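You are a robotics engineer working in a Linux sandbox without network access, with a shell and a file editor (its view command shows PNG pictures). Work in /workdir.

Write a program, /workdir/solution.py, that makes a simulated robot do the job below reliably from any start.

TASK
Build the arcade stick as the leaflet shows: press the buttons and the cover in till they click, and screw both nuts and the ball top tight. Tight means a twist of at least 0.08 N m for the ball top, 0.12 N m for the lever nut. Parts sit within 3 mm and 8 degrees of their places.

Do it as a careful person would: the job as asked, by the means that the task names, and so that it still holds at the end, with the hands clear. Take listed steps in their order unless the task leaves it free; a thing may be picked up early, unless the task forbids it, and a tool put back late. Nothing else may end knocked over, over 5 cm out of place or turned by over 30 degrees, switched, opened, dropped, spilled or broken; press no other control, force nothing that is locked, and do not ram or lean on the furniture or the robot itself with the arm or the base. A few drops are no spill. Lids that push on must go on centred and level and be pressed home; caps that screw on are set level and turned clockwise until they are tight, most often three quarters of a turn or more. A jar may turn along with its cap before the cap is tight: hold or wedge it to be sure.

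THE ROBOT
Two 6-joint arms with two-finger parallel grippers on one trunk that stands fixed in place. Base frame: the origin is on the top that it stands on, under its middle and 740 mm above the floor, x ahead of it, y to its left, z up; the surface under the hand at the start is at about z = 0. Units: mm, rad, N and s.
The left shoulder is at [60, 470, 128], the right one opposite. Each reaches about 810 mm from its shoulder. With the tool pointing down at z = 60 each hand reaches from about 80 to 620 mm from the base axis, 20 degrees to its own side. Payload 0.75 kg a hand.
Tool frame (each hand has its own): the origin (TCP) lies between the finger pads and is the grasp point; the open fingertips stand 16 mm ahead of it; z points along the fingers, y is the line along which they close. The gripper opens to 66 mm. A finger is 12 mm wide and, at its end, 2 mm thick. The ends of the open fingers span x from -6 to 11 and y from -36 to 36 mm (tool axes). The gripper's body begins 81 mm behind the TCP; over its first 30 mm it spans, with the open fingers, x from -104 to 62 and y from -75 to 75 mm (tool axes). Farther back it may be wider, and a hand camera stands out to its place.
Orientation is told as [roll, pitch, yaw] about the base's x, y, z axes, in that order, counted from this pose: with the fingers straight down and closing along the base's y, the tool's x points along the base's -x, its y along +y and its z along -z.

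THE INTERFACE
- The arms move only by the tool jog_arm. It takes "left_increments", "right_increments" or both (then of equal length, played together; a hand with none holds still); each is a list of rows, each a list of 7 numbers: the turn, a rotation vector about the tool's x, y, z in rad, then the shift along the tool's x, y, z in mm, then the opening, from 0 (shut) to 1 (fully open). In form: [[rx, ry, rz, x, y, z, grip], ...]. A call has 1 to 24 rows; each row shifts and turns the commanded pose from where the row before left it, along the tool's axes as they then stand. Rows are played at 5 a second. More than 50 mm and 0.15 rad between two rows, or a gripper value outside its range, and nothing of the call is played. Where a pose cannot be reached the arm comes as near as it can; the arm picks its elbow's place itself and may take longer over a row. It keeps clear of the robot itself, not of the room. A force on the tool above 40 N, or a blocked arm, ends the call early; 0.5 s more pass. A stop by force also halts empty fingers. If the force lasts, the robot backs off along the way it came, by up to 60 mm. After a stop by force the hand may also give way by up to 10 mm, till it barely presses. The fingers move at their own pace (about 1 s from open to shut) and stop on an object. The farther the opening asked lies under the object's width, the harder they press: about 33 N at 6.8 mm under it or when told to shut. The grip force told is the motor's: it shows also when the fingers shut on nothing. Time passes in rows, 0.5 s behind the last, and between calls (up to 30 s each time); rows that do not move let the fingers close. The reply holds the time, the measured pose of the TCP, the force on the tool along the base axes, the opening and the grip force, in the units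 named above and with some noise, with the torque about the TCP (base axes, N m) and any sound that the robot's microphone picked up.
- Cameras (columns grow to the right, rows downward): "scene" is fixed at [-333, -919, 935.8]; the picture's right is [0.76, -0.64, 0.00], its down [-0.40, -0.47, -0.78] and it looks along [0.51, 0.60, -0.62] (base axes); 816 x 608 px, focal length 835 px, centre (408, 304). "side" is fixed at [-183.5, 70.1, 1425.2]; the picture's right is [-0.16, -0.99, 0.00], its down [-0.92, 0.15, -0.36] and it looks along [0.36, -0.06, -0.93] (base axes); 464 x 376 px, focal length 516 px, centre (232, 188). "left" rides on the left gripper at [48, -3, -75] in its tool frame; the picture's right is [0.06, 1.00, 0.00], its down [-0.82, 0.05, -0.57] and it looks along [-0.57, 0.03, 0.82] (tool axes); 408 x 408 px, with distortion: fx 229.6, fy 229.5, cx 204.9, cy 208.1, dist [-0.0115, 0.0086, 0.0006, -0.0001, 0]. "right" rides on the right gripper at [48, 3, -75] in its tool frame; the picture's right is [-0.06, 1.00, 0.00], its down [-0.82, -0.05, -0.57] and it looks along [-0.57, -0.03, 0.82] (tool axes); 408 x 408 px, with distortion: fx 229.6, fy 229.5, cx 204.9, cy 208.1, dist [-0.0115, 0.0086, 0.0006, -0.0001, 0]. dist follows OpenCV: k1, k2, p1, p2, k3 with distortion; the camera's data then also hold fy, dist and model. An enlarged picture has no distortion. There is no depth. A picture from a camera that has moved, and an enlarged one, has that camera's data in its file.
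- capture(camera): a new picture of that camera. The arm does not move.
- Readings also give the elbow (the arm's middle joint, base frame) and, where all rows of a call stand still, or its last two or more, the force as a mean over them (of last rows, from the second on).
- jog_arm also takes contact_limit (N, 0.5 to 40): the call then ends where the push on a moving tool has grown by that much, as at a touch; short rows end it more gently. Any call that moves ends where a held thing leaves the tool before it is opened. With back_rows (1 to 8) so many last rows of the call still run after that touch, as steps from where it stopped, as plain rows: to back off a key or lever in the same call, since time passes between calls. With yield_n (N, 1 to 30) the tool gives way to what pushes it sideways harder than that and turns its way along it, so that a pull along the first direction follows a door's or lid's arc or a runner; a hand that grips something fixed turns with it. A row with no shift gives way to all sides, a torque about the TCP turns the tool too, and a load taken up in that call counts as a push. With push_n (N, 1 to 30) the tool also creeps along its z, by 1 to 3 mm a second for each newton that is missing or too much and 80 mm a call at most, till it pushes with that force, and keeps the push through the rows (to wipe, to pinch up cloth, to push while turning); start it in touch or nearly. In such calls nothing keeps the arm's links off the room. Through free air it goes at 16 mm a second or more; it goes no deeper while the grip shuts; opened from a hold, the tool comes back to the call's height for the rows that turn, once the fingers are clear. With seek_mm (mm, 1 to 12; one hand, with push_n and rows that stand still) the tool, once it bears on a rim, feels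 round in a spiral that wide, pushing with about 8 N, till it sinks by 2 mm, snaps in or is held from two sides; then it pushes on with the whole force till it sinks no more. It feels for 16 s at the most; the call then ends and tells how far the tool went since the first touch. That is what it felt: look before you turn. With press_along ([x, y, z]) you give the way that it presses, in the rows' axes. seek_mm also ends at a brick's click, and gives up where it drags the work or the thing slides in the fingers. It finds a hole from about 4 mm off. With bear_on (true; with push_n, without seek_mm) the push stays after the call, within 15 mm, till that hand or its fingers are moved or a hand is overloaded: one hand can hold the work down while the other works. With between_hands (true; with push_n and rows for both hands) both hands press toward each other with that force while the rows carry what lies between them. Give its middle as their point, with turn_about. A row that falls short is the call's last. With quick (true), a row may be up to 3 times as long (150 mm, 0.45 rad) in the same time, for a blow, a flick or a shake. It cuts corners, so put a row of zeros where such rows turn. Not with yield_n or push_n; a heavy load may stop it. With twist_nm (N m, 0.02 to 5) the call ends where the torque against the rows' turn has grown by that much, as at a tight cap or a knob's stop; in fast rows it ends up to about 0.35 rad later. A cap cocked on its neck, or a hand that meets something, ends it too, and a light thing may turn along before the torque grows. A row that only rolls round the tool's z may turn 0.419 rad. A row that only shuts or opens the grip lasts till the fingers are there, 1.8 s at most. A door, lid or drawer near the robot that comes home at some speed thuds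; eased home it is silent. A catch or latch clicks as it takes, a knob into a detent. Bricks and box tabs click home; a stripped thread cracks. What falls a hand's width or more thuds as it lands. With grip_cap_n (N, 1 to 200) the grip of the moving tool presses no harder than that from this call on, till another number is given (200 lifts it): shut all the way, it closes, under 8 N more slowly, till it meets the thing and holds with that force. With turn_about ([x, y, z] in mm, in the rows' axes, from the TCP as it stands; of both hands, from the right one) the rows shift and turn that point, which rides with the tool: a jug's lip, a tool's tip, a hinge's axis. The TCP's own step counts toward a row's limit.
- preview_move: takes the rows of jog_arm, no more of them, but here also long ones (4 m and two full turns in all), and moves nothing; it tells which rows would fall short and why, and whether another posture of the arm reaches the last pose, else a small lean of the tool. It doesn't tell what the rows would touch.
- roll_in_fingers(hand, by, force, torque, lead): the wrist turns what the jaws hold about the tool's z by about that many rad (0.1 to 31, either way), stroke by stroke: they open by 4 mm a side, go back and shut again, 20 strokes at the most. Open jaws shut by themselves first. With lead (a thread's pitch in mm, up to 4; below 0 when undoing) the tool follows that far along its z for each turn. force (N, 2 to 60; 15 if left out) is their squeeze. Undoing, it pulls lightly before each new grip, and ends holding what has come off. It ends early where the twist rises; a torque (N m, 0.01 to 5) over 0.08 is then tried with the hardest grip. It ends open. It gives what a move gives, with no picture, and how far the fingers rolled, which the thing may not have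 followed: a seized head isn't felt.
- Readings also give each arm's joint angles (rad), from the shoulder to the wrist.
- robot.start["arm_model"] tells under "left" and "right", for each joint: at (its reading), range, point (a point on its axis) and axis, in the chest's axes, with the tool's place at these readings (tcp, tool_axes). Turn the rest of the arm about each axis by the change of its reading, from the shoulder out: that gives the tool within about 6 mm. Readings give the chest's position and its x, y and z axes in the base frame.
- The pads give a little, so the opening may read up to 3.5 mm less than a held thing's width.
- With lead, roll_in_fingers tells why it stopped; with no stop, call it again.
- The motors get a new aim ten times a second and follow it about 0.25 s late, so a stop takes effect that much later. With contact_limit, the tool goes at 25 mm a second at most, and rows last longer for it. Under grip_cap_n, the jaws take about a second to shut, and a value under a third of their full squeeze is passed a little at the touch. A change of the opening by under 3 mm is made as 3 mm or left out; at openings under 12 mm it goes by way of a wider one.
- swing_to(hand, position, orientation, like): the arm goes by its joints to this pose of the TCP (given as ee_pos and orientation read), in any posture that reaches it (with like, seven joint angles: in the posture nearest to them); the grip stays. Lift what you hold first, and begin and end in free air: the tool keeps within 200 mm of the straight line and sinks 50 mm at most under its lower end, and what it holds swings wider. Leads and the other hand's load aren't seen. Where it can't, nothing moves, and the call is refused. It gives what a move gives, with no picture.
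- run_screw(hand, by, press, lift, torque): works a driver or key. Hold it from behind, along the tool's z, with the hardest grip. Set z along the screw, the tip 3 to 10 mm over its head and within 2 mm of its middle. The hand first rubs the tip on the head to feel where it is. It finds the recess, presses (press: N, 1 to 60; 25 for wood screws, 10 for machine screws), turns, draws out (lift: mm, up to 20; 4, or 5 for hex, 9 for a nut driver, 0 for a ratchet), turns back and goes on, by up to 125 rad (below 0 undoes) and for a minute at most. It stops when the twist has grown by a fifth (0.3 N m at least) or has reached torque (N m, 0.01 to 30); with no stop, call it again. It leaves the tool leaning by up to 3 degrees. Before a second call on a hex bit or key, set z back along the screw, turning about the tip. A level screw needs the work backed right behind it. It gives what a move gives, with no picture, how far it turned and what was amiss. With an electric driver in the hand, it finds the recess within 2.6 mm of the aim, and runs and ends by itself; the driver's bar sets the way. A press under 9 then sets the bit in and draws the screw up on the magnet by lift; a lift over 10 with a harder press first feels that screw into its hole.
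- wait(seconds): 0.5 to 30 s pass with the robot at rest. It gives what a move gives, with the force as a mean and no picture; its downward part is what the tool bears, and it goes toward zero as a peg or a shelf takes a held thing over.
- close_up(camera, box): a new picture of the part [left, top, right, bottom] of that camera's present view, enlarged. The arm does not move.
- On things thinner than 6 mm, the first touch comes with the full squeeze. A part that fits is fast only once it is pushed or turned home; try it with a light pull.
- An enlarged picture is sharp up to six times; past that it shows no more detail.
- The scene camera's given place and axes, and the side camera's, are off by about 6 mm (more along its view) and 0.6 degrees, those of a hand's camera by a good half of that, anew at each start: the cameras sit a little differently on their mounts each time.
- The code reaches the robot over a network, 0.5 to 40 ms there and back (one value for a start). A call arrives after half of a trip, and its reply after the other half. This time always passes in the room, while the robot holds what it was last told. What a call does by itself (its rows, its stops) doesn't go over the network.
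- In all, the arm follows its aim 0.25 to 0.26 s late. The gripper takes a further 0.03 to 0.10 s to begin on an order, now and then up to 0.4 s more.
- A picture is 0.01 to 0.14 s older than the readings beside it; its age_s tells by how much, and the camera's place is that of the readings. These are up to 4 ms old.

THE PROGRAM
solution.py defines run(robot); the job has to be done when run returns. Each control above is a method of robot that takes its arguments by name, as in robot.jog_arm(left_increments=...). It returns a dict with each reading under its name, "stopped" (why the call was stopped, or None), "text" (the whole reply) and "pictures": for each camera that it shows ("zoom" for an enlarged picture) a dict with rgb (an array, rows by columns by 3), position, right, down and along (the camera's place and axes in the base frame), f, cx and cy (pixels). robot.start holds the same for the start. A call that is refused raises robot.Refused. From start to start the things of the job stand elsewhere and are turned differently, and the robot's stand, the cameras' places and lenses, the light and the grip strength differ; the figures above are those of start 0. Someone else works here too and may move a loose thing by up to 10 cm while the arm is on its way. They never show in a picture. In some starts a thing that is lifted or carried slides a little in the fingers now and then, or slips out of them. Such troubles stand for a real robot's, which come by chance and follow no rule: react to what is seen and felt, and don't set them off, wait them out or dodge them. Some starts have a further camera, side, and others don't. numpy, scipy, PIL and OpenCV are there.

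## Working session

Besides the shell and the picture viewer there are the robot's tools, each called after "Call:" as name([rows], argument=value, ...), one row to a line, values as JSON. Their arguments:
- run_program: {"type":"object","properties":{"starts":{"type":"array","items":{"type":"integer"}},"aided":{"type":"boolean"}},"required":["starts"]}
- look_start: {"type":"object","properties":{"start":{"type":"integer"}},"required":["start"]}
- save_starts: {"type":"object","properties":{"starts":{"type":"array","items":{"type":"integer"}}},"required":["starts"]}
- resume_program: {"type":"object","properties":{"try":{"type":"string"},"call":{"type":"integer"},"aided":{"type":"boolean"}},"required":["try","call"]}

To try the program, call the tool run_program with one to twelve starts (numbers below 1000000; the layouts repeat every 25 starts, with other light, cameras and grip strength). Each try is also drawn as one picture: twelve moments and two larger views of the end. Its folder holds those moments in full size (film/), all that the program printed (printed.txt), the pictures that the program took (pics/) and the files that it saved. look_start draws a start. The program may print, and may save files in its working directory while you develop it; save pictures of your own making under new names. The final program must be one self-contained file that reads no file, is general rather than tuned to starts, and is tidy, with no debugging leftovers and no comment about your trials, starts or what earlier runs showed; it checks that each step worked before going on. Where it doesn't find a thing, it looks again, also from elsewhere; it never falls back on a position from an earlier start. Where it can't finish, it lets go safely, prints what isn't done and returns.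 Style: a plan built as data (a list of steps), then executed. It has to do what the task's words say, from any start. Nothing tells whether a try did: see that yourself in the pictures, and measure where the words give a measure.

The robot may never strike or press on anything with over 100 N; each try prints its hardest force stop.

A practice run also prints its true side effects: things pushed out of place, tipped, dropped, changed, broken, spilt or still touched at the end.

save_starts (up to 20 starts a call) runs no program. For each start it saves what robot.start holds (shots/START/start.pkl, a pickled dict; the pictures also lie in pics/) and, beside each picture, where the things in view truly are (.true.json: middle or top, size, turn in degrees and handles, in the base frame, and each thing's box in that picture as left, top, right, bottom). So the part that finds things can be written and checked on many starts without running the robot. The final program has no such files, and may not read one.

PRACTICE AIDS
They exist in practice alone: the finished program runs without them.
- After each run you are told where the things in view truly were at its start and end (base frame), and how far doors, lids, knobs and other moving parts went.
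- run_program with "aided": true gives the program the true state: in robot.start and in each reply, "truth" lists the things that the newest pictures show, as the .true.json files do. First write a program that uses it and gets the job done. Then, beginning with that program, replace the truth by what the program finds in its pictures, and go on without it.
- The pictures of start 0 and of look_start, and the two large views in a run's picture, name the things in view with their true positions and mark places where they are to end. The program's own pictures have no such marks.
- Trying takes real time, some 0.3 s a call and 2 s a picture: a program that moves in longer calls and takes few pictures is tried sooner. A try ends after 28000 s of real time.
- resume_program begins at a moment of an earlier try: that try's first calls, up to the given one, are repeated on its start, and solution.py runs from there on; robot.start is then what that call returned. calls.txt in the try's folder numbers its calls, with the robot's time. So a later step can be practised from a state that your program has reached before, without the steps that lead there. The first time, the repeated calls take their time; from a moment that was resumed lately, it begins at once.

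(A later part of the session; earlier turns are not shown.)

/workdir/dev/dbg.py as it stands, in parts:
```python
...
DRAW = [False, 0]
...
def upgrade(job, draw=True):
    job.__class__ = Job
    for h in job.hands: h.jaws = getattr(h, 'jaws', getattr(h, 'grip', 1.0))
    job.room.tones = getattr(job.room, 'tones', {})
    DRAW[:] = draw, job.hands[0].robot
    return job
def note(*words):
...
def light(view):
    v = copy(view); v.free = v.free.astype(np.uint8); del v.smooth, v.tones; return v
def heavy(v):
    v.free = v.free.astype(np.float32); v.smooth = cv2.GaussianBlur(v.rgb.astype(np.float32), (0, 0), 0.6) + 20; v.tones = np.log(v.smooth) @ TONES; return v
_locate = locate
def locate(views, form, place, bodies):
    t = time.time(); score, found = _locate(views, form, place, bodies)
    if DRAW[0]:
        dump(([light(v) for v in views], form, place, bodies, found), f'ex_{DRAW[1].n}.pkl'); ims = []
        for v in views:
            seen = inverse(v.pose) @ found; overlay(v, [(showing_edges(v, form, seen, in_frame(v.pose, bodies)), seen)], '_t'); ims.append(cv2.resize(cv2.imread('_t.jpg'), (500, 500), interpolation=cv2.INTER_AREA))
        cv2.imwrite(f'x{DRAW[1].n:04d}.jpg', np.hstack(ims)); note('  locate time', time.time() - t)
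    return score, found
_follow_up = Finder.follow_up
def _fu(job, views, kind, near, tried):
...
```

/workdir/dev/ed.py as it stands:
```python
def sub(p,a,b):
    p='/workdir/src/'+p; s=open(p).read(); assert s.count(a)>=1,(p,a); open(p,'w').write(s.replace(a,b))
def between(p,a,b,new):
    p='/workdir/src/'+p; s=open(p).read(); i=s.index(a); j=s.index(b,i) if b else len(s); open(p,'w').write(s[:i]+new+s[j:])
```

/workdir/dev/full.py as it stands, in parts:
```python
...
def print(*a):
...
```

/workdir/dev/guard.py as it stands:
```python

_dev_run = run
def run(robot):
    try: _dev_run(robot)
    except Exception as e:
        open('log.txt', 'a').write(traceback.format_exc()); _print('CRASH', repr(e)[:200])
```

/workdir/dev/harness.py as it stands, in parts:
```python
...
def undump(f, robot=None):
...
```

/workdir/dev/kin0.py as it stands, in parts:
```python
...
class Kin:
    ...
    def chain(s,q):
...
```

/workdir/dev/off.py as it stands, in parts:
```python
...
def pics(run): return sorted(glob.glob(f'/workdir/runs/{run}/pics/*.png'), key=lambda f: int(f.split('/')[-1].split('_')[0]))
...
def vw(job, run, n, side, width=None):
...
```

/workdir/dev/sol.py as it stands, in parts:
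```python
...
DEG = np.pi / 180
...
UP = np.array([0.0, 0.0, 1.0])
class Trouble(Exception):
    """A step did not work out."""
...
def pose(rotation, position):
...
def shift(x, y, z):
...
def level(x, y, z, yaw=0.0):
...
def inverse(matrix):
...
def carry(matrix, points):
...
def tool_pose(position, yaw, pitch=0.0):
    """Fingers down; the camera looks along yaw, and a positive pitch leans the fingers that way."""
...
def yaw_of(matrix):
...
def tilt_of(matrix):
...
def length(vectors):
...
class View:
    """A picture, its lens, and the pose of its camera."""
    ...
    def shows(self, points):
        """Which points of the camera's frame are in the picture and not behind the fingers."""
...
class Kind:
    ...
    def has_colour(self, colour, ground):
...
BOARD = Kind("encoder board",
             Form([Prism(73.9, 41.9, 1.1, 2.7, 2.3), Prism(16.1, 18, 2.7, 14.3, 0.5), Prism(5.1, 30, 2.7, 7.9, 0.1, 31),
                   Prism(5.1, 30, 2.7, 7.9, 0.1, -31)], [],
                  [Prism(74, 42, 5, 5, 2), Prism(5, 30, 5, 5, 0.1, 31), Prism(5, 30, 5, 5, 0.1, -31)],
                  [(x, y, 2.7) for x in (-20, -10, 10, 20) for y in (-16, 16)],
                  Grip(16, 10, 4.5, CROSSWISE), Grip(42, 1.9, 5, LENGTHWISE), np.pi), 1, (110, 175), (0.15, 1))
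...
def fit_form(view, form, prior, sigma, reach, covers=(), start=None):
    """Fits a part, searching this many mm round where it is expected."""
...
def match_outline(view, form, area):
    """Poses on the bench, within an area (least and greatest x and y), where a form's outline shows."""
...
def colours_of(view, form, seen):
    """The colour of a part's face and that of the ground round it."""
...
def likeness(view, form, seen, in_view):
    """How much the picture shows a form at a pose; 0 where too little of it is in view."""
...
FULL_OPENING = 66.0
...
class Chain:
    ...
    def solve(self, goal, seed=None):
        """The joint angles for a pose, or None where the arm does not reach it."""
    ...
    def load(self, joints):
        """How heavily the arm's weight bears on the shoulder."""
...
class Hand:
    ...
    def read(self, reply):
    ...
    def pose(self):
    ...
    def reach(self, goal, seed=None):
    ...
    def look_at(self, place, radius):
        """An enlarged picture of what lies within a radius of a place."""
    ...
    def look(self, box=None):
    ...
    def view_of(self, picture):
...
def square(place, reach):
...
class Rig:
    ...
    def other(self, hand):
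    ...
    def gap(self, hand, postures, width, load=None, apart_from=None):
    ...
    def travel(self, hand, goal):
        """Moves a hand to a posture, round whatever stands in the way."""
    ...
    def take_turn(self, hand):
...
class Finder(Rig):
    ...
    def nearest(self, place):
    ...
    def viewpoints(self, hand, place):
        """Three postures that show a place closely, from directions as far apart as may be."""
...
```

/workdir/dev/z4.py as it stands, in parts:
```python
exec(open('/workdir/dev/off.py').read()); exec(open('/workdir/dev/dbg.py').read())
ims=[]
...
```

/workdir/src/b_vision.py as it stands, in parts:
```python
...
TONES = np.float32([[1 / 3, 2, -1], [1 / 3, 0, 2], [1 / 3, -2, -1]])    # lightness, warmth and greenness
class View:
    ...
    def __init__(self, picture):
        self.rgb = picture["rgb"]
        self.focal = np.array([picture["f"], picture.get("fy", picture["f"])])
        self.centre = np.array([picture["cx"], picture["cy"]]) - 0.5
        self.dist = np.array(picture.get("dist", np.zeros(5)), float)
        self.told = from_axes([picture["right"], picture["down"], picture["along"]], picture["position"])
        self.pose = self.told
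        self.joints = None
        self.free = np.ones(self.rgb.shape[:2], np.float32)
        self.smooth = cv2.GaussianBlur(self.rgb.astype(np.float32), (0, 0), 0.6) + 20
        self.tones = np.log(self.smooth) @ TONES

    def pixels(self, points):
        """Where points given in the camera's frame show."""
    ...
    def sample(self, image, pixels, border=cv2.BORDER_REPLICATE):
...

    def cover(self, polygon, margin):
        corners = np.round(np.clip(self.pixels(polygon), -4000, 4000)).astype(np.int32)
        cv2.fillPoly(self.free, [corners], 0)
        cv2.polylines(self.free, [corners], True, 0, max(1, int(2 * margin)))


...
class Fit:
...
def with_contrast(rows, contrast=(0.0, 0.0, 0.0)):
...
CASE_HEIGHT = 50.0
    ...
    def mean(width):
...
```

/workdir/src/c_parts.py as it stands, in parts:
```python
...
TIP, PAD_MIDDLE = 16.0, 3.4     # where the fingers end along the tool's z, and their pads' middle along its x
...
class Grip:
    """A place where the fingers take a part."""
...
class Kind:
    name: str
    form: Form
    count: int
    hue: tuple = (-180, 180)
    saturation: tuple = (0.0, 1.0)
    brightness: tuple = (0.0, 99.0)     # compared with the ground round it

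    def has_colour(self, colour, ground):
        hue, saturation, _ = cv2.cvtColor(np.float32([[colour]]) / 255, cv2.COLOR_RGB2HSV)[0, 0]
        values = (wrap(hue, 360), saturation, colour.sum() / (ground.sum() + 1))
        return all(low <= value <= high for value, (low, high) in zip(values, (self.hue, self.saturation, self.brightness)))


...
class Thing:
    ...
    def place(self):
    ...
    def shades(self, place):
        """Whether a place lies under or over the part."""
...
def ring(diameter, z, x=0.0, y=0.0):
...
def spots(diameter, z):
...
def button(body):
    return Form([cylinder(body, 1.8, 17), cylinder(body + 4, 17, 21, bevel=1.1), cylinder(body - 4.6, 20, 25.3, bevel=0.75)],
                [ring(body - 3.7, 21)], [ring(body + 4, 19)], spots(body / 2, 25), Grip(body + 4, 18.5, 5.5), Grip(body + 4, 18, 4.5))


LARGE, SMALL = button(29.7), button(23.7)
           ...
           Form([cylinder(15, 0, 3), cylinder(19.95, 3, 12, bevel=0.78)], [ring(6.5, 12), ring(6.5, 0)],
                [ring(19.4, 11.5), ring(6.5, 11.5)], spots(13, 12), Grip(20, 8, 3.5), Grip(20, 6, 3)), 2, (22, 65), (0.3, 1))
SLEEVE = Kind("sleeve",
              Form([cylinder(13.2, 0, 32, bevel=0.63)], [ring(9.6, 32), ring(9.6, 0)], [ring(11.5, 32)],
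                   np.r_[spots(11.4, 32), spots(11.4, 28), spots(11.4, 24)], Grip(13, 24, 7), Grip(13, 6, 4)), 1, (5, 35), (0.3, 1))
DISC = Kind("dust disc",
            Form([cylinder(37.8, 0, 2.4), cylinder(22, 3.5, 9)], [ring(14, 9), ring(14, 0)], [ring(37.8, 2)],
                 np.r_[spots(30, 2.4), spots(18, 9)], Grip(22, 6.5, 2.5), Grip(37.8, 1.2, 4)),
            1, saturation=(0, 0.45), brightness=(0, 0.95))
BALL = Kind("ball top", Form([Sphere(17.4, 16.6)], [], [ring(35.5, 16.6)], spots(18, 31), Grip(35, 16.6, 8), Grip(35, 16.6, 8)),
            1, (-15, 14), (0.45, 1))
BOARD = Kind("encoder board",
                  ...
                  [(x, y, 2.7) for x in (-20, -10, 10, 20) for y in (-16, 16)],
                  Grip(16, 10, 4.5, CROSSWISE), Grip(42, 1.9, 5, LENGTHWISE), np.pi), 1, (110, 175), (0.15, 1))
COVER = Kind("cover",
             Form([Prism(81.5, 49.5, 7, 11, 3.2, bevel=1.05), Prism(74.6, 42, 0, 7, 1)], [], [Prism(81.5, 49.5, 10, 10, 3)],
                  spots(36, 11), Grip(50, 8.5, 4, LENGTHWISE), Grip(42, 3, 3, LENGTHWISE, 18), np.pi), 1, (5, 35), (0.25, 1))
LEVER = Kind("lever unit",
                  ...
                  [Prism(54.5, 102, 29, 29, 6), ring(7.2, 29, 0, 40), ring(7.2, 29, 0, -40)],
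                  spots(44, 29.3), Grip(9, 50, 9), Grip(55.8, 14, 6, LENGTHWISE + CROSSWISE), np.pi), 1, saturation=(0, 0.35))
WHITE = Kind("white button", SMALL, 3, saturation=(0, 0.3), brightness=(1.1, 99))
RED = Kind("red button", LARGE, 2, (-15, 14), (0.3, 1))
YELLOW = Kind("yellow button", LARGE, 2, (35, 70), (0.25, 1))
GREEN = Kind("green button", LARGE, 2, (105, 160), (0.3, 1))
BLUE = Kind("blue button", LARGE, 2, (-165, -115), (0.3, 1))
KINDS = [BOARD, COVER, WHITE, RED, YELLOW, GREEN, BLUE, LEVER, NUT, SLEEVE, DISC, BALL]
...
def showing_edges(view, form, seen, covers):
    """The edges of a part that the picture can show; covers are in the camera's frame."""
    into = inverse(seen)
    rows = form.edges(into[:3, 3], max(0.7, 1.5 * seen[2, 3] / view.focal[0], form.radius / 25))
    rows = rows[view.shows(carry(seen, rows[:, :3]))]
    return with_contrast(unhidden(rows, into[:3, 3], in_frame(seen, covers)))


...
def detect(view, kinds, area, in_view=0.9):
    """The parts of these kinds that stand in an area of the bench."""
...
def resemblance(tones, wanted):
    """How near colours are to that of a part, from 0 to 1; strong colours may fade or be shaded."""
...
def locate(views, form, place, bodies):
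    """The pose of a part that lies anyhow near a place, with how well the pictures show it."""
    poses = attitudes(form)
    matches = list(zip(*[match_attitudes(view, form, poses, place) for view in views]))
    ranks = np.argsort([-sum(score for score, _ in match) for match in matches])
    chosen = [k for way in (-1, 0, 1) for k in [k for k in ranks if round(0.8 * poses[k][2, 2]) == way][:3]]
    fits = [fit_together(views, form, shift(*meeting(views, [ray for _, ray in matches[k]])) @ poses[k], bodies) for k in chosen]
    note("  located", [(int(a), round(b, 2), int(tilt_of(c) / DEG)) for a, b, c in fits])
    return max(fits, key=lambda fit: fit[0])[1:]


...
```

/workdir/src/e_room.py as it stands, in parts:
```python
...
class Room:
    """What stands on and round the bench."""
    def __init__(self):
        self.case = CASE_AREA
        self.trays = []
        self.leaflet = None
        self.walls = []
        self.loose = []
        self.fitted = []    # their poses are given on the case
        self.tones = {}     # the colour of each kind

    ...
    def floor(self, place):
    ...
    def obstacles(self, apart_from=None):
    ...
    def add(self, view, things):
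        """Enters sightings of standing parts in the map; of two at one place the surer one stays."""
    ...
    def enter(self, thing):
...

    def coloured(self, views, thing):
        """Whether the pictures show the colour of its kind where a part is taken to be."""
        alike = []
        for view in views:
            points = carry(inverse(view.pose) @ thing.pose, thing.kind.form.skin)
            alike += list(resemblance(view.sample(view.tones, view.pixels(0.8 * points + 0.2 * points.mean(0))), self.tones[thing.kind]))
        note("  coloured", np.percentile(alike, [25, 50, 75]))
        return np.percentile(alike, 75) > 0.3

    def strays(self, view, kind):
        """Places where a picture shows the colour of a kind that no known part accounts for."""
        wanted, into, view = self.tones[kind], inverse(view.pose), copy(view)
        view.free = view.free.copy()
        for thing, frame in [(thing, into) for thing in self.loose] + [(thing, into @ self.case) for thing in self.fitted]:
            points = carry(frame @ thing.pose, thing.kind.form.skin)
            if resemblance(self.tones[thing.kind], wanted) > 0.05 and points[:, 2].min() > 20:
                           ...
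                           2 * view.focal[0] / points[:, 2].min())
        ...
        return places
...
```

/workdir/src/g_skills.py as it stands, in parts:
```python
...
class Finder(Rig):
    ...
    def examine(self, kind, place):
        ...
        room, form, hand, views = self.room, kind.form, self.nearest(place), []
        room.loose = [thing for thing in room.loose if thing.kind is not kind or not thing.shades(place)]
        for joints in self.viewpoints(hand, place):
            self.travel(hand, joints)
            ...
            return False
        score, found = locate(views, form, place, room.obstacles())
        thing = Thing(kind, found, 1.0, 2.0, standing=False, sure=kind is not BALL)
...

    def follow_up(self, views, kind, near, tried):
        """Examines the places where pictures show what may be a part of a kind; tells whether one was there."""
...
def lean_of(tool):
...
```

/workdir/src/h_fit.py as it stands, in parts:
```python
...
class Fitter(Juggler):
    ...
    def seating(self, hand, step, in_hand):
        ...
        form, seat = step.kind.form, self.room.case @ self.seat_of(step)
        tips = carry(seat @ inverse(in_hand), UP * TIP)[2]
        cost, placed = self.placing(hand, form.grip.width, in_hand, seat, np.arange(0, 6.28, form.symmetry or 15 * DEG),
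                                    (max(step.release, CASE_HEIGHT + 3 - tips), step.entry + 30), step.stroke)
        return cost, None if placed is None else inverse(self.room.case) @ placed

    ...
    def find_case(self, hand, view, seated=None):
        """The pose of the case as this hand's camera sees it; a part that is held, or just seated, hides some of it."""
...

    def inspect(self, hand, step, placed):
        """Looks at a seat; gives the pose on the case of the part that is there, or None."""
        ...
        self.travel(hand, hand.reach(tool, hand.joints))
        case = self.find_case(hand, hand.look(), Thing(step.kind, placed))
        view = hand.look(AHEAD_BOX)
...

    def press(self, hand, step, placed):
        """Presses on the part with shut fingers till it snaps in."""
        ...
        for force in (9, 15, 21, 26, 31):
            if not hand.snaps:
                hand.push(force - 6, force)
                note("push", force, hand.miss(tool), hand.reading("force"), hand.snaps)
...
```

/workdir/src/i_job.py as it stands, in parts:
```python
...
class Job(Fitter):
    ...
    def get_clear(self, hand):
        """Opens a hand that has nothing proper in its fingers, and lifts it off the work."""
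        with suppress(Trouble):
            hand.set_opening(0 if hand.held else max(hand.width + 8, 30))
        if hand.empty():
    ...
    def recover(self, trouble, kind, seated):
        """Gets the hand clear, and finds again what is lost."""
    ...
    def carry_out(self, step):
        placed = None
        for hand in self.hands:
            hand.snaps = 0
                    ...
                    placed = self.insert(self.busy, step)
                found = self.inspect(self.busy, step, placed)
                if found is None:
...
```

```bash
cd /workdir; ls runs/040_start105 | head -30; cat > /tmp/a.py <<'E'
exec(open('/workdir/dev/off.py').read())
for s in (105,106):
    f=glob.glob(f'/workdir/runs/040_start{s}/ck_*.pkl')
    f=sorted(f,key=lambda x:int(x.split('_')[-1][:-4]))[0]
    job=undump(f); print(f)
    for t in job.room.loose: print('  ',t.kind.name,t.place,round(t.score,2),round(t.sharpness,2))
    print({k.name:v for k,v in job.room.tones.items()})
ps=pics('040_start105'); print(len(ps))
E
python3 /tmp/a.py; cat runs/040_start105/log.txt | cut -c1-200 | head -30
```

```text
calls.txt
ck_83.pkl
film
film.png
lag.txt
log.txt
pics
printed.txt
solution.py
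trace.txt
/workdir/runs/040_start105/ck_83.pkl
   white button [292.68 216.61   4.  ] 0.68 0.45
   red button [ 413.41 -126.23    0.  ] 0.76 1.39
   white button [ 140.04 -122.71    0.  ] 0.78 1.42
   white button [ 284.68 -252.11    4.  ] 0.77 1.31
   blue button [ 205.38 -262.22    4.  ] 0.89 1.34
   white button [ 218.41 -454.91    0.  ] 0.76 1.17
   yellow button [ 208.   -352.32    4.  ] 0.85 1.39
   red button [ 284.04 -314.18    4.  ] 0.94 1.51
   yellow button [ 344.43 -374.76    4.  ] 0.86 1.36
   green button [ 418.03 -371.66    4.  ] 0.86 1.37
   green button [ 346.09 -314.88    4.  ] 0.92 1.52
   sleeve [438.21  91.71   0.  ] 0.91 1.3
   ball top [154.12 325.15   0.  ] 0.73 1.58
   cover [221.83 223.84   4.  ] 0.96 1.26
   nut [356.05 197.89   4.  ] 0.96 1.19
   nut [587.08 277.22   0.  ] 0.93 1.31
   lever unit [247.97 329.63   4.  ] 0.86 1.45
   dust disc [272.17 442.18   0.  ] 0.9 1.2
{'cover': array([ 4.92,  1.56, -0.16], dtype=float32), 'white button': array([5.45, 0.17, 0.04], dtype=float32), 'red button': array([ 4.4 ,  2.42, -0.98], dtype=float32), 'nut': array([4.39, 2.04, 0.52], dtype=float32), 'sleeve': array([ 4.53,  2.21, -0.05], dtype=float32), 'green button': array([ 4.71, -0.15,  1.12], dtype=float32), 'blue button': array([ 4.83, -1.6 , -0.16], dtype=float32), 'yellow button': array([5.05, 2.11, 0.7 ], dtype=float32), 'ball top': array([ 4.38,  2.61, -1.05], dtype=float32), 'lever unit': array([5.23, 0.18, 0.03], dtype=float32), 'dust disc': array([4.06, 0.14, 0.02], dtype=float32)}
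/workdir/runs/040_start106/ck_83.pkl
   yellow button [ 94.77 -81.69   0.  ] 0.83 1.33
   blue button [  50.18 -317.76    0.  ] 0.87 1.21
   yellow button [ 201.28 -325.91    4.  ] 0.78 0.77
   green button [ 341.65 -310.75    4.  ] 0.88 1.43
   green button [ 543.27 -266.6     0.  ] 0.79 1.3
   red button [ 279.24 -310.15    4.  ] 0.86 1.45
   white button [ 305.33 -466.88    0.  ] 0.68 1.16
   white button [ 213.62 -459.64    0.  ] 0.67 1.16
   red button [ 408.22 -456.67    0.  ] 0.83 1.19
   blue button [ 348.76 -386.24    4.  ] 0.83 1.33
   ball top [ 30.73 293.76   0.  ] 0.73 1.16
   cover [220.73 233.76   4.  ] 0.94 1.28
   sleeve [154.45 286.27   0.  ] 0.91 1.41
   nut [409.98 191.67   4.  ] 0.88 1.17
   nut [360.74 214.83   4.  ] 0.95 1.22
   dust disc [369.42 275.43   4.  ] 0.88 1.36
   lever unit [539.41 277.43   0.  ] 0.79 1.3
   encoder board [244.75 364.18   4.  ] 0.91 1.39
{'cover': array([ 5.11,  1.84, -0.14], dtype=float32), 'yellow button': array([5.5 , 0.57, 0.36], dtype=float32), 'nut': array([4.76, 2.02, 0.54], dtype=float32), 'blue button': array([ 5.14, -2.01,  0.14], dtype=float32), 'red button': array([ 5.01,  1.86, -0.83], dtype=float32), 'green button': array([ 4.83, -0.62,  1.7 ], dtype=float32), 'ball top': array([ 4.79,  2.04, -0.88], dtype=float32), 'white button': array([ 5.62, -0.  , -0.  ], dtype=float32), 'sleeve': array([ 4.76,  2.11, -0.05], dtype=float32), 'dust disc': array([4.23, 0.07, 0.01], dtype=float32), 'lever unit': array([ 5.03, -0.02,  0.04], dtype=float32), 'encoder board': array([ 4.6 , -0.71,  1.18], dtype=float32)}
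54
[ck 83] surveyed
== step 13 lever unit
```

```bash
cd /workdir; cat > /tmp/a.py <<'E'
exec(open('/workdir/dev/off.py').read())
ps=pics('040_start105'); print([p.split('/')[-1] for p in ps])
E
python3 /tmp/a.py; python3 dev/mont.py v/a.png 3 520 runs/040_start105/pics/000_scene.png $(ls runs/040_start105/pics/*.png | sort -V | tail -30 | sed -n '1p;7p;13p;16p;22p')
```

```text
['000_scene.png', '000_left.png', '000_right.png', '000_side.png', '001_left.png', '002_right.png', '008_left.png', '010_left.png', '013_left.png', '015_left.png', '018_left.png', '020_left.png', '023_left.png', '025_left.png', '028_left.png', '032_right.png', '034_right.png', '037_right.png', '039_right.png', '042_right.png', '044_right.png', '047_right.png', '049_right.png', '052_right.png', '054_right.png', '055_zoom.png', '056_zoom.png', '059_right.png', '060_zoom.png', '061_zoom.png', '063_right.png', '064_zoom.png', '065_zoom.png', '068_right.png', '069_zoom.png', '070_zoom.png', '072_right.png', '073_zoom.png', '074_zoom.png', '078_left.png', '079_zoom.png', '080_zoom.png', '083_left.png', '084_zoom.png', '085_zoom.png', '087_left.png', '088_zoom.png', '089_zoom.png', '092_left.png', '093_zoom.png', '094_zoom.png', '096_left.png', '097_zoom.png', '098_zoom.png']
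```

View /workdir/v/a.png

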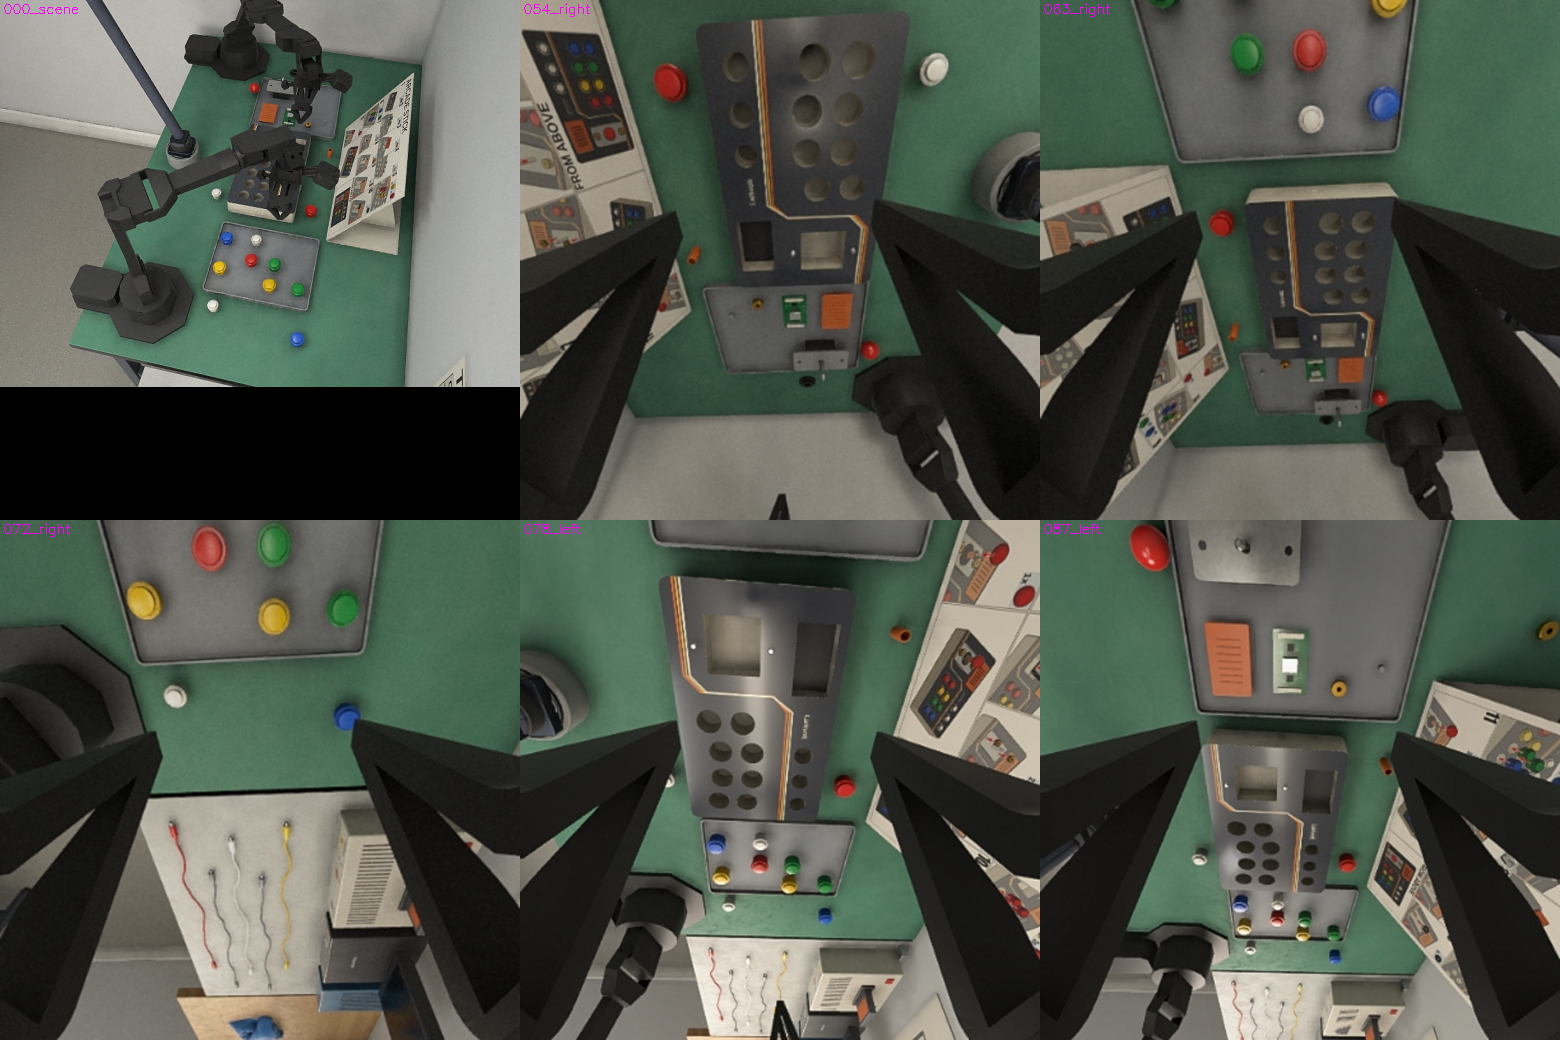

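```bash
cd /workdir; cat > /tmp/b.py <<'E'
exec(open('/workdir/dev/off.py').read())
def survey_views(run,job):
    calls=[l.split('] ',1)[1].split()[:3] for l in open(f'/workdir/runs/{run}/trace.txt')]
    ns=[(int(a), 0 if 'left' in l else 1) for (a,b,c),l in zip(calls,open(f'/workdir/runs/{run}/trace.txt')) if b in('capture','close_up')][20:50]
    return [vw(job,run,n,s,66.0) for n,s in ns]
def first_ck(run):
    f=sorted(glob.glob(f'/workdir/runs/{run}/ck_*.pkl'),key=lambda x:int(x.split('_')[-1][:-4]))[0]
    return undump(f)
E
cp /tmp/b.py dev/sv.py; cat > /tmp/a.py <<'E'
exec(open('/workdir/dev/sv.py').read())
def why(run,kind,place):
    job=first_ck(run)
    for k,view in enumerate(survey_views(run,job)):
        into=inverse(view.pose)
        if not view.shows(carry(into,np.array([[*place,10.]]))).all(): continue
        form=kind.form
        ms=match_outline(view,form,square(np.array([*place,0.]),90))
        for rough in ms:
            if length(rough[:2,3]-place)>12: continue
            seen=into@rough@shift(0,0,2)
            seen = fit_form(view, form, seen, (4, 4, 1.5, 0.3 * DEG, 0.3 * DEG, 3*DEG if form.symmetry else 1e-4), 2.5).seen
            c,g=colours_of(view,form,seen)
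            print(run,k,rough[:2,3],round(view.focal[0]/seen[2,3],2),cv2.cvtColor(np.float32([[c]])/255,cv2.COLOR_RGB2HSV)[0,0],c.sum()/g.sum(),kind.has_colour(c,g),round(likeness(view,form,seen,0.9),2))
why('040_start105',BOARD,(292,216))
E
python3 /tmp/a.py; cat shots/6/pics/000_scene.true.json | python3 -c "
import json,sys
d=json.load(sys.stdin)
for t in (d if isinstance(d,list) else d.get('things',d)): print(str(t)[:130])" | head -20
```

```text
{'name': 'arcade stick case', 'centre': [269.0, -15.0, 29.0], 'size': [300.0, 190.0, 58.0], 'yaw': -89.0, 'tilt': 0, 'foot_top_z':
{'name': 'lever unit', 'centre': [542.0, 278.0, 35.0], 'size': [56.0, 102.0, 69.0], 'yaw': 99.0, 'tilt': 0, 'foot_top_z': [0.0, 70
{'name': 'shaft sleeve', 'centre': [156.0, 287.0, 16.0], 'size': [12.0, 12.0, 32.0], 'yaw': 171.0, 'tilt': 0, 'foot_top_z': [0.0, 
{'name': 'dust disc', 'centre': [372.0, 276.0, 9.0], 'size': [35.0, 35.0, 9.0], 'yaw': 135.0, 'tilt': 0, 'foot_top_z': [4.0, 13.0]
{'name': 'encoder board', 'centre': [250.0, 364.0, 11.0], 'size': [74.0, 42.0, 14.0], 'yaw': 179.0, 'tilt': 0, 'foot_top_z': [4.0,
{'name': 'large push button', 'centre': [284.0, -310.0, 17.0], 'size': [33.0, 33.0, 26.0], 'yaw': -90.0, 'tilt': 0, 'foot_top_z': 
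{'name': 'large push button', 'centre': [414.0, -456.0, 13.0], 'size': [33.0, 33.0, 26.0], 'yaw': 3.0, 'tilt': 0, 'foot_top_z': [0
{'name': 'large push button', 'centre': [207.0, -326.0, 17.0], 'size': [33.0, 33.0, 26.0], 'yaw': -59.0, 'tilt': 0, 'foot_top_z': 
{'name': 'large push button', 'centre': [98.0, -81.0, 13.0], 'size': [33.0, 33.0, 26.0], 'yaw': -150.0, 'tilt': 0, 'foot_top_z': [
{'name': 'large push button', 'centre': [549.0, -265.0, 13.0], 'size': [33.0, 33.0, 26.0], 'yaw': 70.0, 'tilt': 0, 'foot_top_z': [
{'name': 'large push button', 'centre': [346.0, -310.0, 17.0], 'size': [33.0, 33.0, 26.0], 'yaw': -90.0, 'tilt': 0, 'foot_top_z': 
{'name': 'large push button', 'centre': [354.0, -385.0, 17.0], 'size': [33.0, 33.0, 26.0], 'yaw': -22.0, 'tilt': 0, 'foot_top_z': 
{'name': 'large push button', 'centre': [55.0, -316.0, 13.0], 'size': [33.0, 33.0, 26.0], 'yaw': -160.0, 'tilt': 0, 'foot_top_z': 
{'name': 'small push button', 'centre': [219.0, -460.0, 13.0], 'size': [27.0, 27.0, 26.0], 'yaw': -159.0, 'tilt': 0, 'foot_top_z':
{'name': 'small push button', 'centre': [284.0, -248.0, 17.0], 'size': [27.0, 27.0, 26.0], 'yaw': -90.0, 'tilt': 0, 'foot_top_z': 
{'name': 'small push button', 'centre': [311.0, -466.0, 13.0], 'size': [27.0, 27.0, 26.0], 'yaw': 26.0, 'tilt': 0, 'foot_top_z': [Traceback (most recent call last):
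  File "/tmp/a.py", line 15, in <module>
    why('040_start105',BOARD,(292,216))
    ~~~^^^^^^^^^^^^^^^^^^^^^^^^^^^^^^^^
  File "/tmp/a.py", line 4, in why
    for k,view in enumerate(survey_views(run,job)):
                            ~~~~~~~~~~~~^^^^^^^^^
  File "<string>", line 4, in survey_views
ValueError: not enough values to unpack (expected 3, got 0)
```

```bash
cd /workdir; python3 - <<'E'
s=open('dev/sv.py').read()
s=s.replace("""    calls=[l.split('] ',1)[1].split()[:3] for l in open(f'/workdir/runs/{run}/trace.txt')]
    ns=[(int(a), 0 if 'left' in l else 1) for (a,b,c),l in zip(calls,open(f'/workdir/runs/{run}/trace.txt')) if b in('capture','close_up')][20:50]
    return [vw(job,run,n,s,66.0) for n,s in ns]""","""    fs=[f for f in pics(run) if not f.split('/')[-1].startswith('000')][20:50]
    out=[]
    for k,f in enumerate(fs):
        h=job.hands[k<15]; p=load(f[:-4]); h.joints=h.chain.solve(View(p).told@inverse(h.told_mount),h.reach(View(p).told@inverse(h.told_mount))); h.width=66.0
        out.append(h.view_of(p))
    return out""")
open('dev/sv.py','w').write(s)
E
echo "why('040_start106',WHITE,(279,-248))" >> /tmp/a.py; python3 /tmp/a.py
```

```text
040_start105 0 [292.  218.5] 0.45 [138.     0.56   0.28] 0.5991902834008097 True 0.58
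040_start105 21 [294.5 223.5] 0.64 [101.11   0.18   0.59] 1.286168521462639 False 0.82
040_start105 22 [292.  223.5] 1.25 [100.34   0.19   0.61] 1.274390243902439 False 0.0
040_start106 6 [ 279.03 -249.13] 0.67 [180.     0.04   1.  ] 1.5945089757127773 True 0.61
040_start106 8 [ 279.03 -247.98] 1.3 [0. 0. 1.] 1.344463971880492 True 0.49
040_start106 15 [ 280.18 -252.59] 0.43 [60.    0.01  1.  ] 1.5275275275275275 True 0.42
```

```bash
cd /workdir; python3 dev/mont.py v/a.png 3 520 $(ls runs/040_start106/pics/*.png | sort -V | tail -30 | sed -n '7p;9p;14p')
```

```text
(no output)
```

View /workdir/v/a.png

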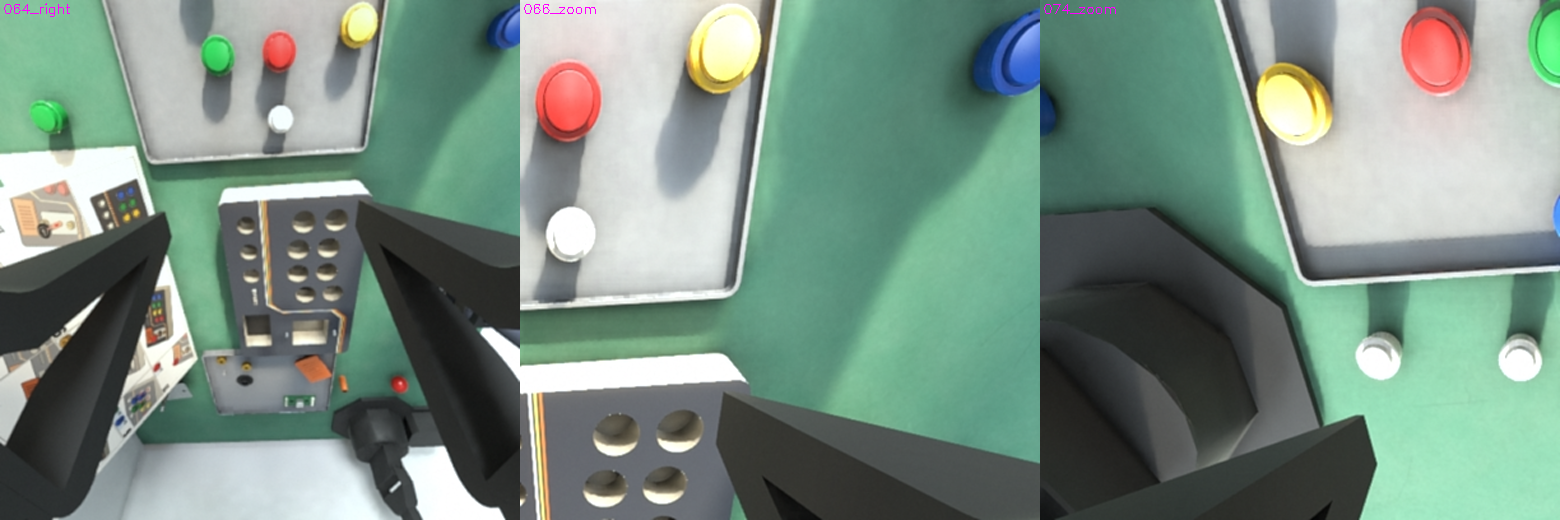

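```bash
cd /workdir; cat > /tmp/e.py <<'E'
exec(open('/workdir/dev/ed.py').read())
sub('b_vision.py','''        self.tones = np.log(self.smooth) @ TONES
''','''        self.tones = np.log(self.smooth) @ TONES
        self.glare = cv2.erode(np.float32(self.smooth.min(2) > 262), np.ones((3, 3)))
''')
sub('b_vision.py','''    def cover(self, polygon, margin):''','''    def tells(self, points):
        """Which points show, and not in the midst of a glare."""
        return self.shows(points) & (self.sample(self.glare, self.pixels(points)) < 0.5)

    def cover(self, polygon, margin):''')
sub('c_parts.py','''    rows = rows[view.shows(carry(seen, rows[:, :3]))]
    return with_contrast(unhidden''','''    rows = rows[view.tells(carry(seen, rows[:, :3]))]
    return with_contrast(unhidden''')
sub('c_parts.py','''    rows = rows[view.shows(carry(seen, rows[:, :3]))]
    if len(rows) < 6:''','''    rows = rows[view.tells(carry(seen, rows[:, :3]))]
    if len(rows) < 6:''')
sub('c_parts.py','''[ring(body - 3.7, 21)], [ring(body + 4, 19)], spots(body / 2, 25), Grip(body + 4, 18.5, 5.5), Grip(body + 4, 18, 4.5))''',
'''[ring(body - 3.7, 21)], [ring(body + 4, 19)], np.r_[spots(0.6 * body, 25), spots(body - 0.5, 21)],
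                Grip(body + 4, 18.5, 5.5), Grip(body + 4, 18, 4.5))''')
between('c_parts.py','''    count: int
    hue''','''    def has_colour''','''    count: int
    tones: tuple                        # in ordinary light
    hue: tuple = (-180, 180)
    saturation: tuple = (0.0, 1.0)
    brightness: tuple = (0.0, 99.0)     # compared with the ground round it

''')
sub('c_parts.py','''Grip(20, 8, 3.5), Grip(20, 6, 3)), 2, (22, 65), (0.3, 1))''','''Grip(20, 8, 3.5), Grip(20, 6, 3)),
           2, (4.6, 2.0, 0.5), (22, 65), (0.3, 1))''')
sub('c_parts.py','''Grip(13, 6, 4)), 1, (5, 35), (0.3, 1))''','''Grip(13, 6, 4)),
              1, (4.7, 2.1, 0), (5, 35), (0.3, 1))''')
sub('c_parts.py','''            1, saturation=(0, 0.45)''','''            1, (4.2, 0, 0), saturation=(0, 0.45)''')
sub('c_parts.py','''            1, (-15, 14), (0.45, 1))''','''            1, (4.6, 2.2, -0.9), (-15, 14), (0.45, 1))''')
sub('c_parts.py','''np.pi), 1, (110, 175), (0.15, 1))''','''np.pi),
             1, (4.5, -0.6, 0.9), (75, 180), (0.1, 1))''')
sub('c_parts.py','''np.pi), 1, (5, 35), (0.25, 1))''','''np.pi),
             1, (4.9, 1.8, -0.1), (5, 38), (0.2, 1))''')
sub('c_parts.py','''np.pi), 1, saturation=(0, 0.35))''','''np.pi),
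             1, (5.0, 0, 0), saturation=(0, 0.35))''')
sub('c_parts.py','SMALL, 3, sat','SMALL, 3, (5.6, 0, 0), sat')
sub('c_parts.py','LARGE, 2, (-15, 14)','LARGE, 2, (4.6, 2.2, -1.0), (-20, 18)')
sub('c_parts.py','LARGE, 2, (35, 70), (0.25, 1)','LARGE, 2, (5.2, 2.1, 0.8), (30, 72), (0.2, 1)')
sub('c_parts.py','LARGE, 2, (105, 160), (0.3, 1)','LARGE, 2, (4.8, -0.6, 1.4), (85, 168), (0.25, 1)')
sub('c_parts.py','LARGE, 2, (-165, -115), (0.3, 1)','LARGE, 2, (4.9, -2.2, 0), (-170, -110), (0.25, 1)')
sub('c_parts.py','''    """The pose of a part that lies anyhow near a place, with how well the pictures show it."""''','''    """The best fit of a part that lies anyhow near a place."""''')
sub('c_parts.py','key=lambda fit: fit[0])[1:]','key=lambda fit: fit[0])')
sub('e_room.py','''        self.tones = {}     # the colour of each kind''','''        self.tones = {kind: np.array(kind.tones) for kind in KINDS}''')
between('e_room.py','''    def coloured(self''','''    def strays''','''    def kind_at(self, views, form, place):
        """The kind of this form whose colour the pictures show best at a pose."""
        tones = []
        for view in views:
            points = carry(inverse(view.pose) @ place, form.skin)
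            tones += list(view.sample(view.tones, view.pixels(0.8 * points + 0.2 * points.mean(0))))
        return max((kind for kind in KINDS if kind.form is form), key=lambda kind: resemblance(tones, np.array(kind.tones)).sum())

''')
between('g_skills.py','''        score, found = locate(''','''    def follow_up''','''        forms = (LARGE, BALL.form) if kind in (RED, BALL) else (form,)
        (_, score, found), form = max(((locate(views, form, place, room.obstacles()), form) for form in forms), key=lambda fit: fit[0][0])
        thing = Thing(room.kind_at(views, form, found), found, 1.0, 2.0, standing=False, sure=form is not BALL.form)
        note("examined", kind.name, thing.kind.name, place, thing.middle, score, tilt_of(found) / DEG)
        if tilt_of(found) < 7 * DEG and abs(thing.place[2] - room.floor(thing.place)) < 5:
            thing.pose, thing.standing = level(*thing.place[:2], room.floor(thing.place), yaw_of(found)), True
        return score > 0.48 and room.enter(thing) and thing.kind is kind

''')
sub('g_skills.py','''        room.loose = [thing for thing in room.loose if thing.kind is not kind or not thing.shades(place)]
''','''        room.loose = [thing for thing in room.loose if not thing.shades(place)]
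''')
sub('h_fit.py','''        tips = carry(seat @ inverse(in_hand), UP * TIP)[2]
''','''        tips = carry(seat @ inverse(in_hand), UP * TIP)[2]
        if tips < CASE_HEIGHT - 8 and lean_of(in_hand) > 25 * DEG:     # the fingers would not fit into the pocket
            return np.inf, None
''')
between('h_fit.py','''    def inspect(self''','''        case = self.find_case(hand, hand.look(), Thing''','''    def stand_over(self, place):
        """Brings open fingers straight over a place; those of the busy hand, if it gets there."""
        for hand, spin in product((self.busy, self.other(self.busy)), (0, 30, -30, 60, -60, 120, -120, 180)):
            high, low = (hand.reach(tool_pose(place + UP * height, yaw_of(hand.pose) + spin * DEG)) for height in (45, 12))
            if high is not None and low is not None and self.gap(hand, [high], FULL_OPENING) > 10:
                self.take_turn(hand)
                hand.jaws = 1.0
                self.travel(hand, high)
                return hand
        raise Trouble("no hand gets over the seat")

    def inspect(self, step, placed):
        """Looks at a seat; gives the pose on the case of the part that is there, or None."""
        form = step.kind.form
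        hand = self.stand_over(carry(self.room.case @ placed, UP * max(form.height, -placed[2, 3])))
''')
sub('h_fit.py','''            if not hand.snaps:
                hand.push''','''            if not self.snapped():
                hand.push''')
sub('h_fit.py','''        if not hand.snaps:
            raise''','''        if not self.snapped():
            raise''')
sub('h_fit.py','''    def press(self, hand''','''    def snapped(self):
        return any(hand.snaps for hand in self.hands)

    def press(self, hand''')
sub('i_job.py','self.inspect(self.busy, step, placed)','self.inspect(step, placed)')
sub('i_job.py','''        placed = None
        for hand in self.hands:''','''        placed, troubles = None, []
        for hand in self.hands:''')
sub('i_job.py','''                with suppress(Trouble):
                    self.recover(''','''                if self.busy.held and str(trouble) in troubles:
                    self.busy.held.sure = False     # it is then laid down and taken anew
                troubles.append(str(trouble))
                with suppress(Trouble):
                    self.recover(''')
E
python3 /tmp/e.py; python3 - <<'E'
s=open('/workdir/dev/dbg.py').read()
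s=s.replace("del v.smooth, v.tones;","del v.smooth, v.tones, v.glare;").replace("v.tones = np.log(v.smooth) @ TONES; return v","v.tones = np.log(v.smooth) @ TONES; v.glare = cv2.erode(np.float32(v.smooth.min(2) > 262), np.ones((3, 3))); return v")
s=s.replace("t = time.time(); score, found = _locate(","t = time.time(); ev, score, found = _locate(").replace("    return score, found\n","    return ev, score, found\n").replace("f'x{DRAW[1].n:04d}.jpg'","f'x{DRAW[1].n:04d}{int(form.radius)}.jpg'")
s=s.replace("job.room.tones = getattr(job.room, 'tones', {})","job.room.tones = Room().tones | getattr(job.room, 'tones', {})")
open('/workdir/dev/dbg.py','w').write(s)
E
dev/build.sh; cat > /tmp/a.py <<'E'
exec(open('/workdir/dev/sv.py').read())
import time
for s in sys.argv[1:]:
    run=s; job=first_ck(run); views=survey_views(run,job); room=job.room; old=room.loose; room.loose=[]; room.tones=Room().tones; t=time.time()
    for view in views: room.add(view, detect(view, KINDS, square(view.pose[:3, 3], 400)))
    n=[t.kind for t in room.loose]
    print(run,{kind.name: n.count(kind) for kind in KINDS if n.count(kind) != kind.count}, 'low',[(t.kind.name,round(t.score,2),round(t.sharpness,1)) for t in room.loose if t.score<.72], int(time.time()-t),flush=True)
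E
cp /tmp/a.py dev/sv2.py; (python3 dev/sv2.py 040_start10{0,1,2,3,4,5} > /tmp/o1 2>&1 & python3 dev/sv2.py 040_start1{06,07,08,09,10,11} > /tmp/o2 2>&1; wait); cat /tmp/o1 /tmp/o2
```

```text
2446 solution.py
040_start100 {} low [] 24
040_start101 {} low [('lever unit', 0.67, np.float64(1.4))] 25
040_start102 {} low [] 22
040_start103 {} low [('white button', 0.7, np.float64(1.4))] 23
040_start104 {} low [('white button', 0.67, np.float64(1.3))] 23
040_start105 {'blue button': 1} low [] 23
040_start106 {} low [] 25
040_start107 {} low [('white button', 0.71, np.float64(1.2))] 22
040_start108 {} low [('white button', 0.7, np.float64(1.3))] 24
040_start109 {} low [] 23
040_start110 {} low [('white button', 0.72, np.float64(1.6))] 20
040_start111 {} low [('white button', 0.71, np.float64(1.2))] 23
```

```bash
cd /workdir; cat > /tmp/e.py <<'E'
exec(open('/workdir/dev/ed.py').read())
between('g_skills.py','''        room, form, hand, views = self.room, kind.form''','''    def follow_up''','''        room, hand, views = self.room, self.nearest(place), []
        for joints in self.viewpoints(hand, place):
            self.travel(hand, joints)
            views.append(hand.look_at(place, 1.5 * kind.form.extent + 22))
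        there = [thing for thing in room.loose if thing.shades(place)]
        room.loose = [thing for thing in room.loose if thing not in there]
        forms = (LARGE, BALL.form) if kind in (RED, BALL) else (kind.form,)
        fits = [(*locate(views, form, place, room.obstacles()), form) for form in forms if views]
        _, score, found, form = max(fits, key=lambda fit: fit[0], default=(0, 0, None, None))
        note("examined", kind.name, place, score, *(() if found is None else (found[:3, 3], tilt_of(found) / DEG)), True)
        if score < 0.48:
            room.loose += [thing for thing in there if thing.kind is not kind]
            return False
        thing = Thing(room.kind_at(views, form, found), found, 1.0, 2.0, standing=False, sure=form is not BALL.form)
        if tilt_of(found) < 7 * DEG and abs(thing.place[2] - room.floor(thing.place)) < 5:
            thing.pose, thing.standing = level(*thing.place[:2], room.floor(thing.place), yaw_of(found)), True
        return room.enter(thing) and thing.kind is kind

''')
E
python3 /tmp/e.py; dev/build.sh dev/harness.py dev/dbg.py dev/full.py dev/guard.py; python3 -m pyflakes dev/sol.py 2>&1 | head
```

```text
2580 solution.py
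python3.13: No module named pyflakes
```

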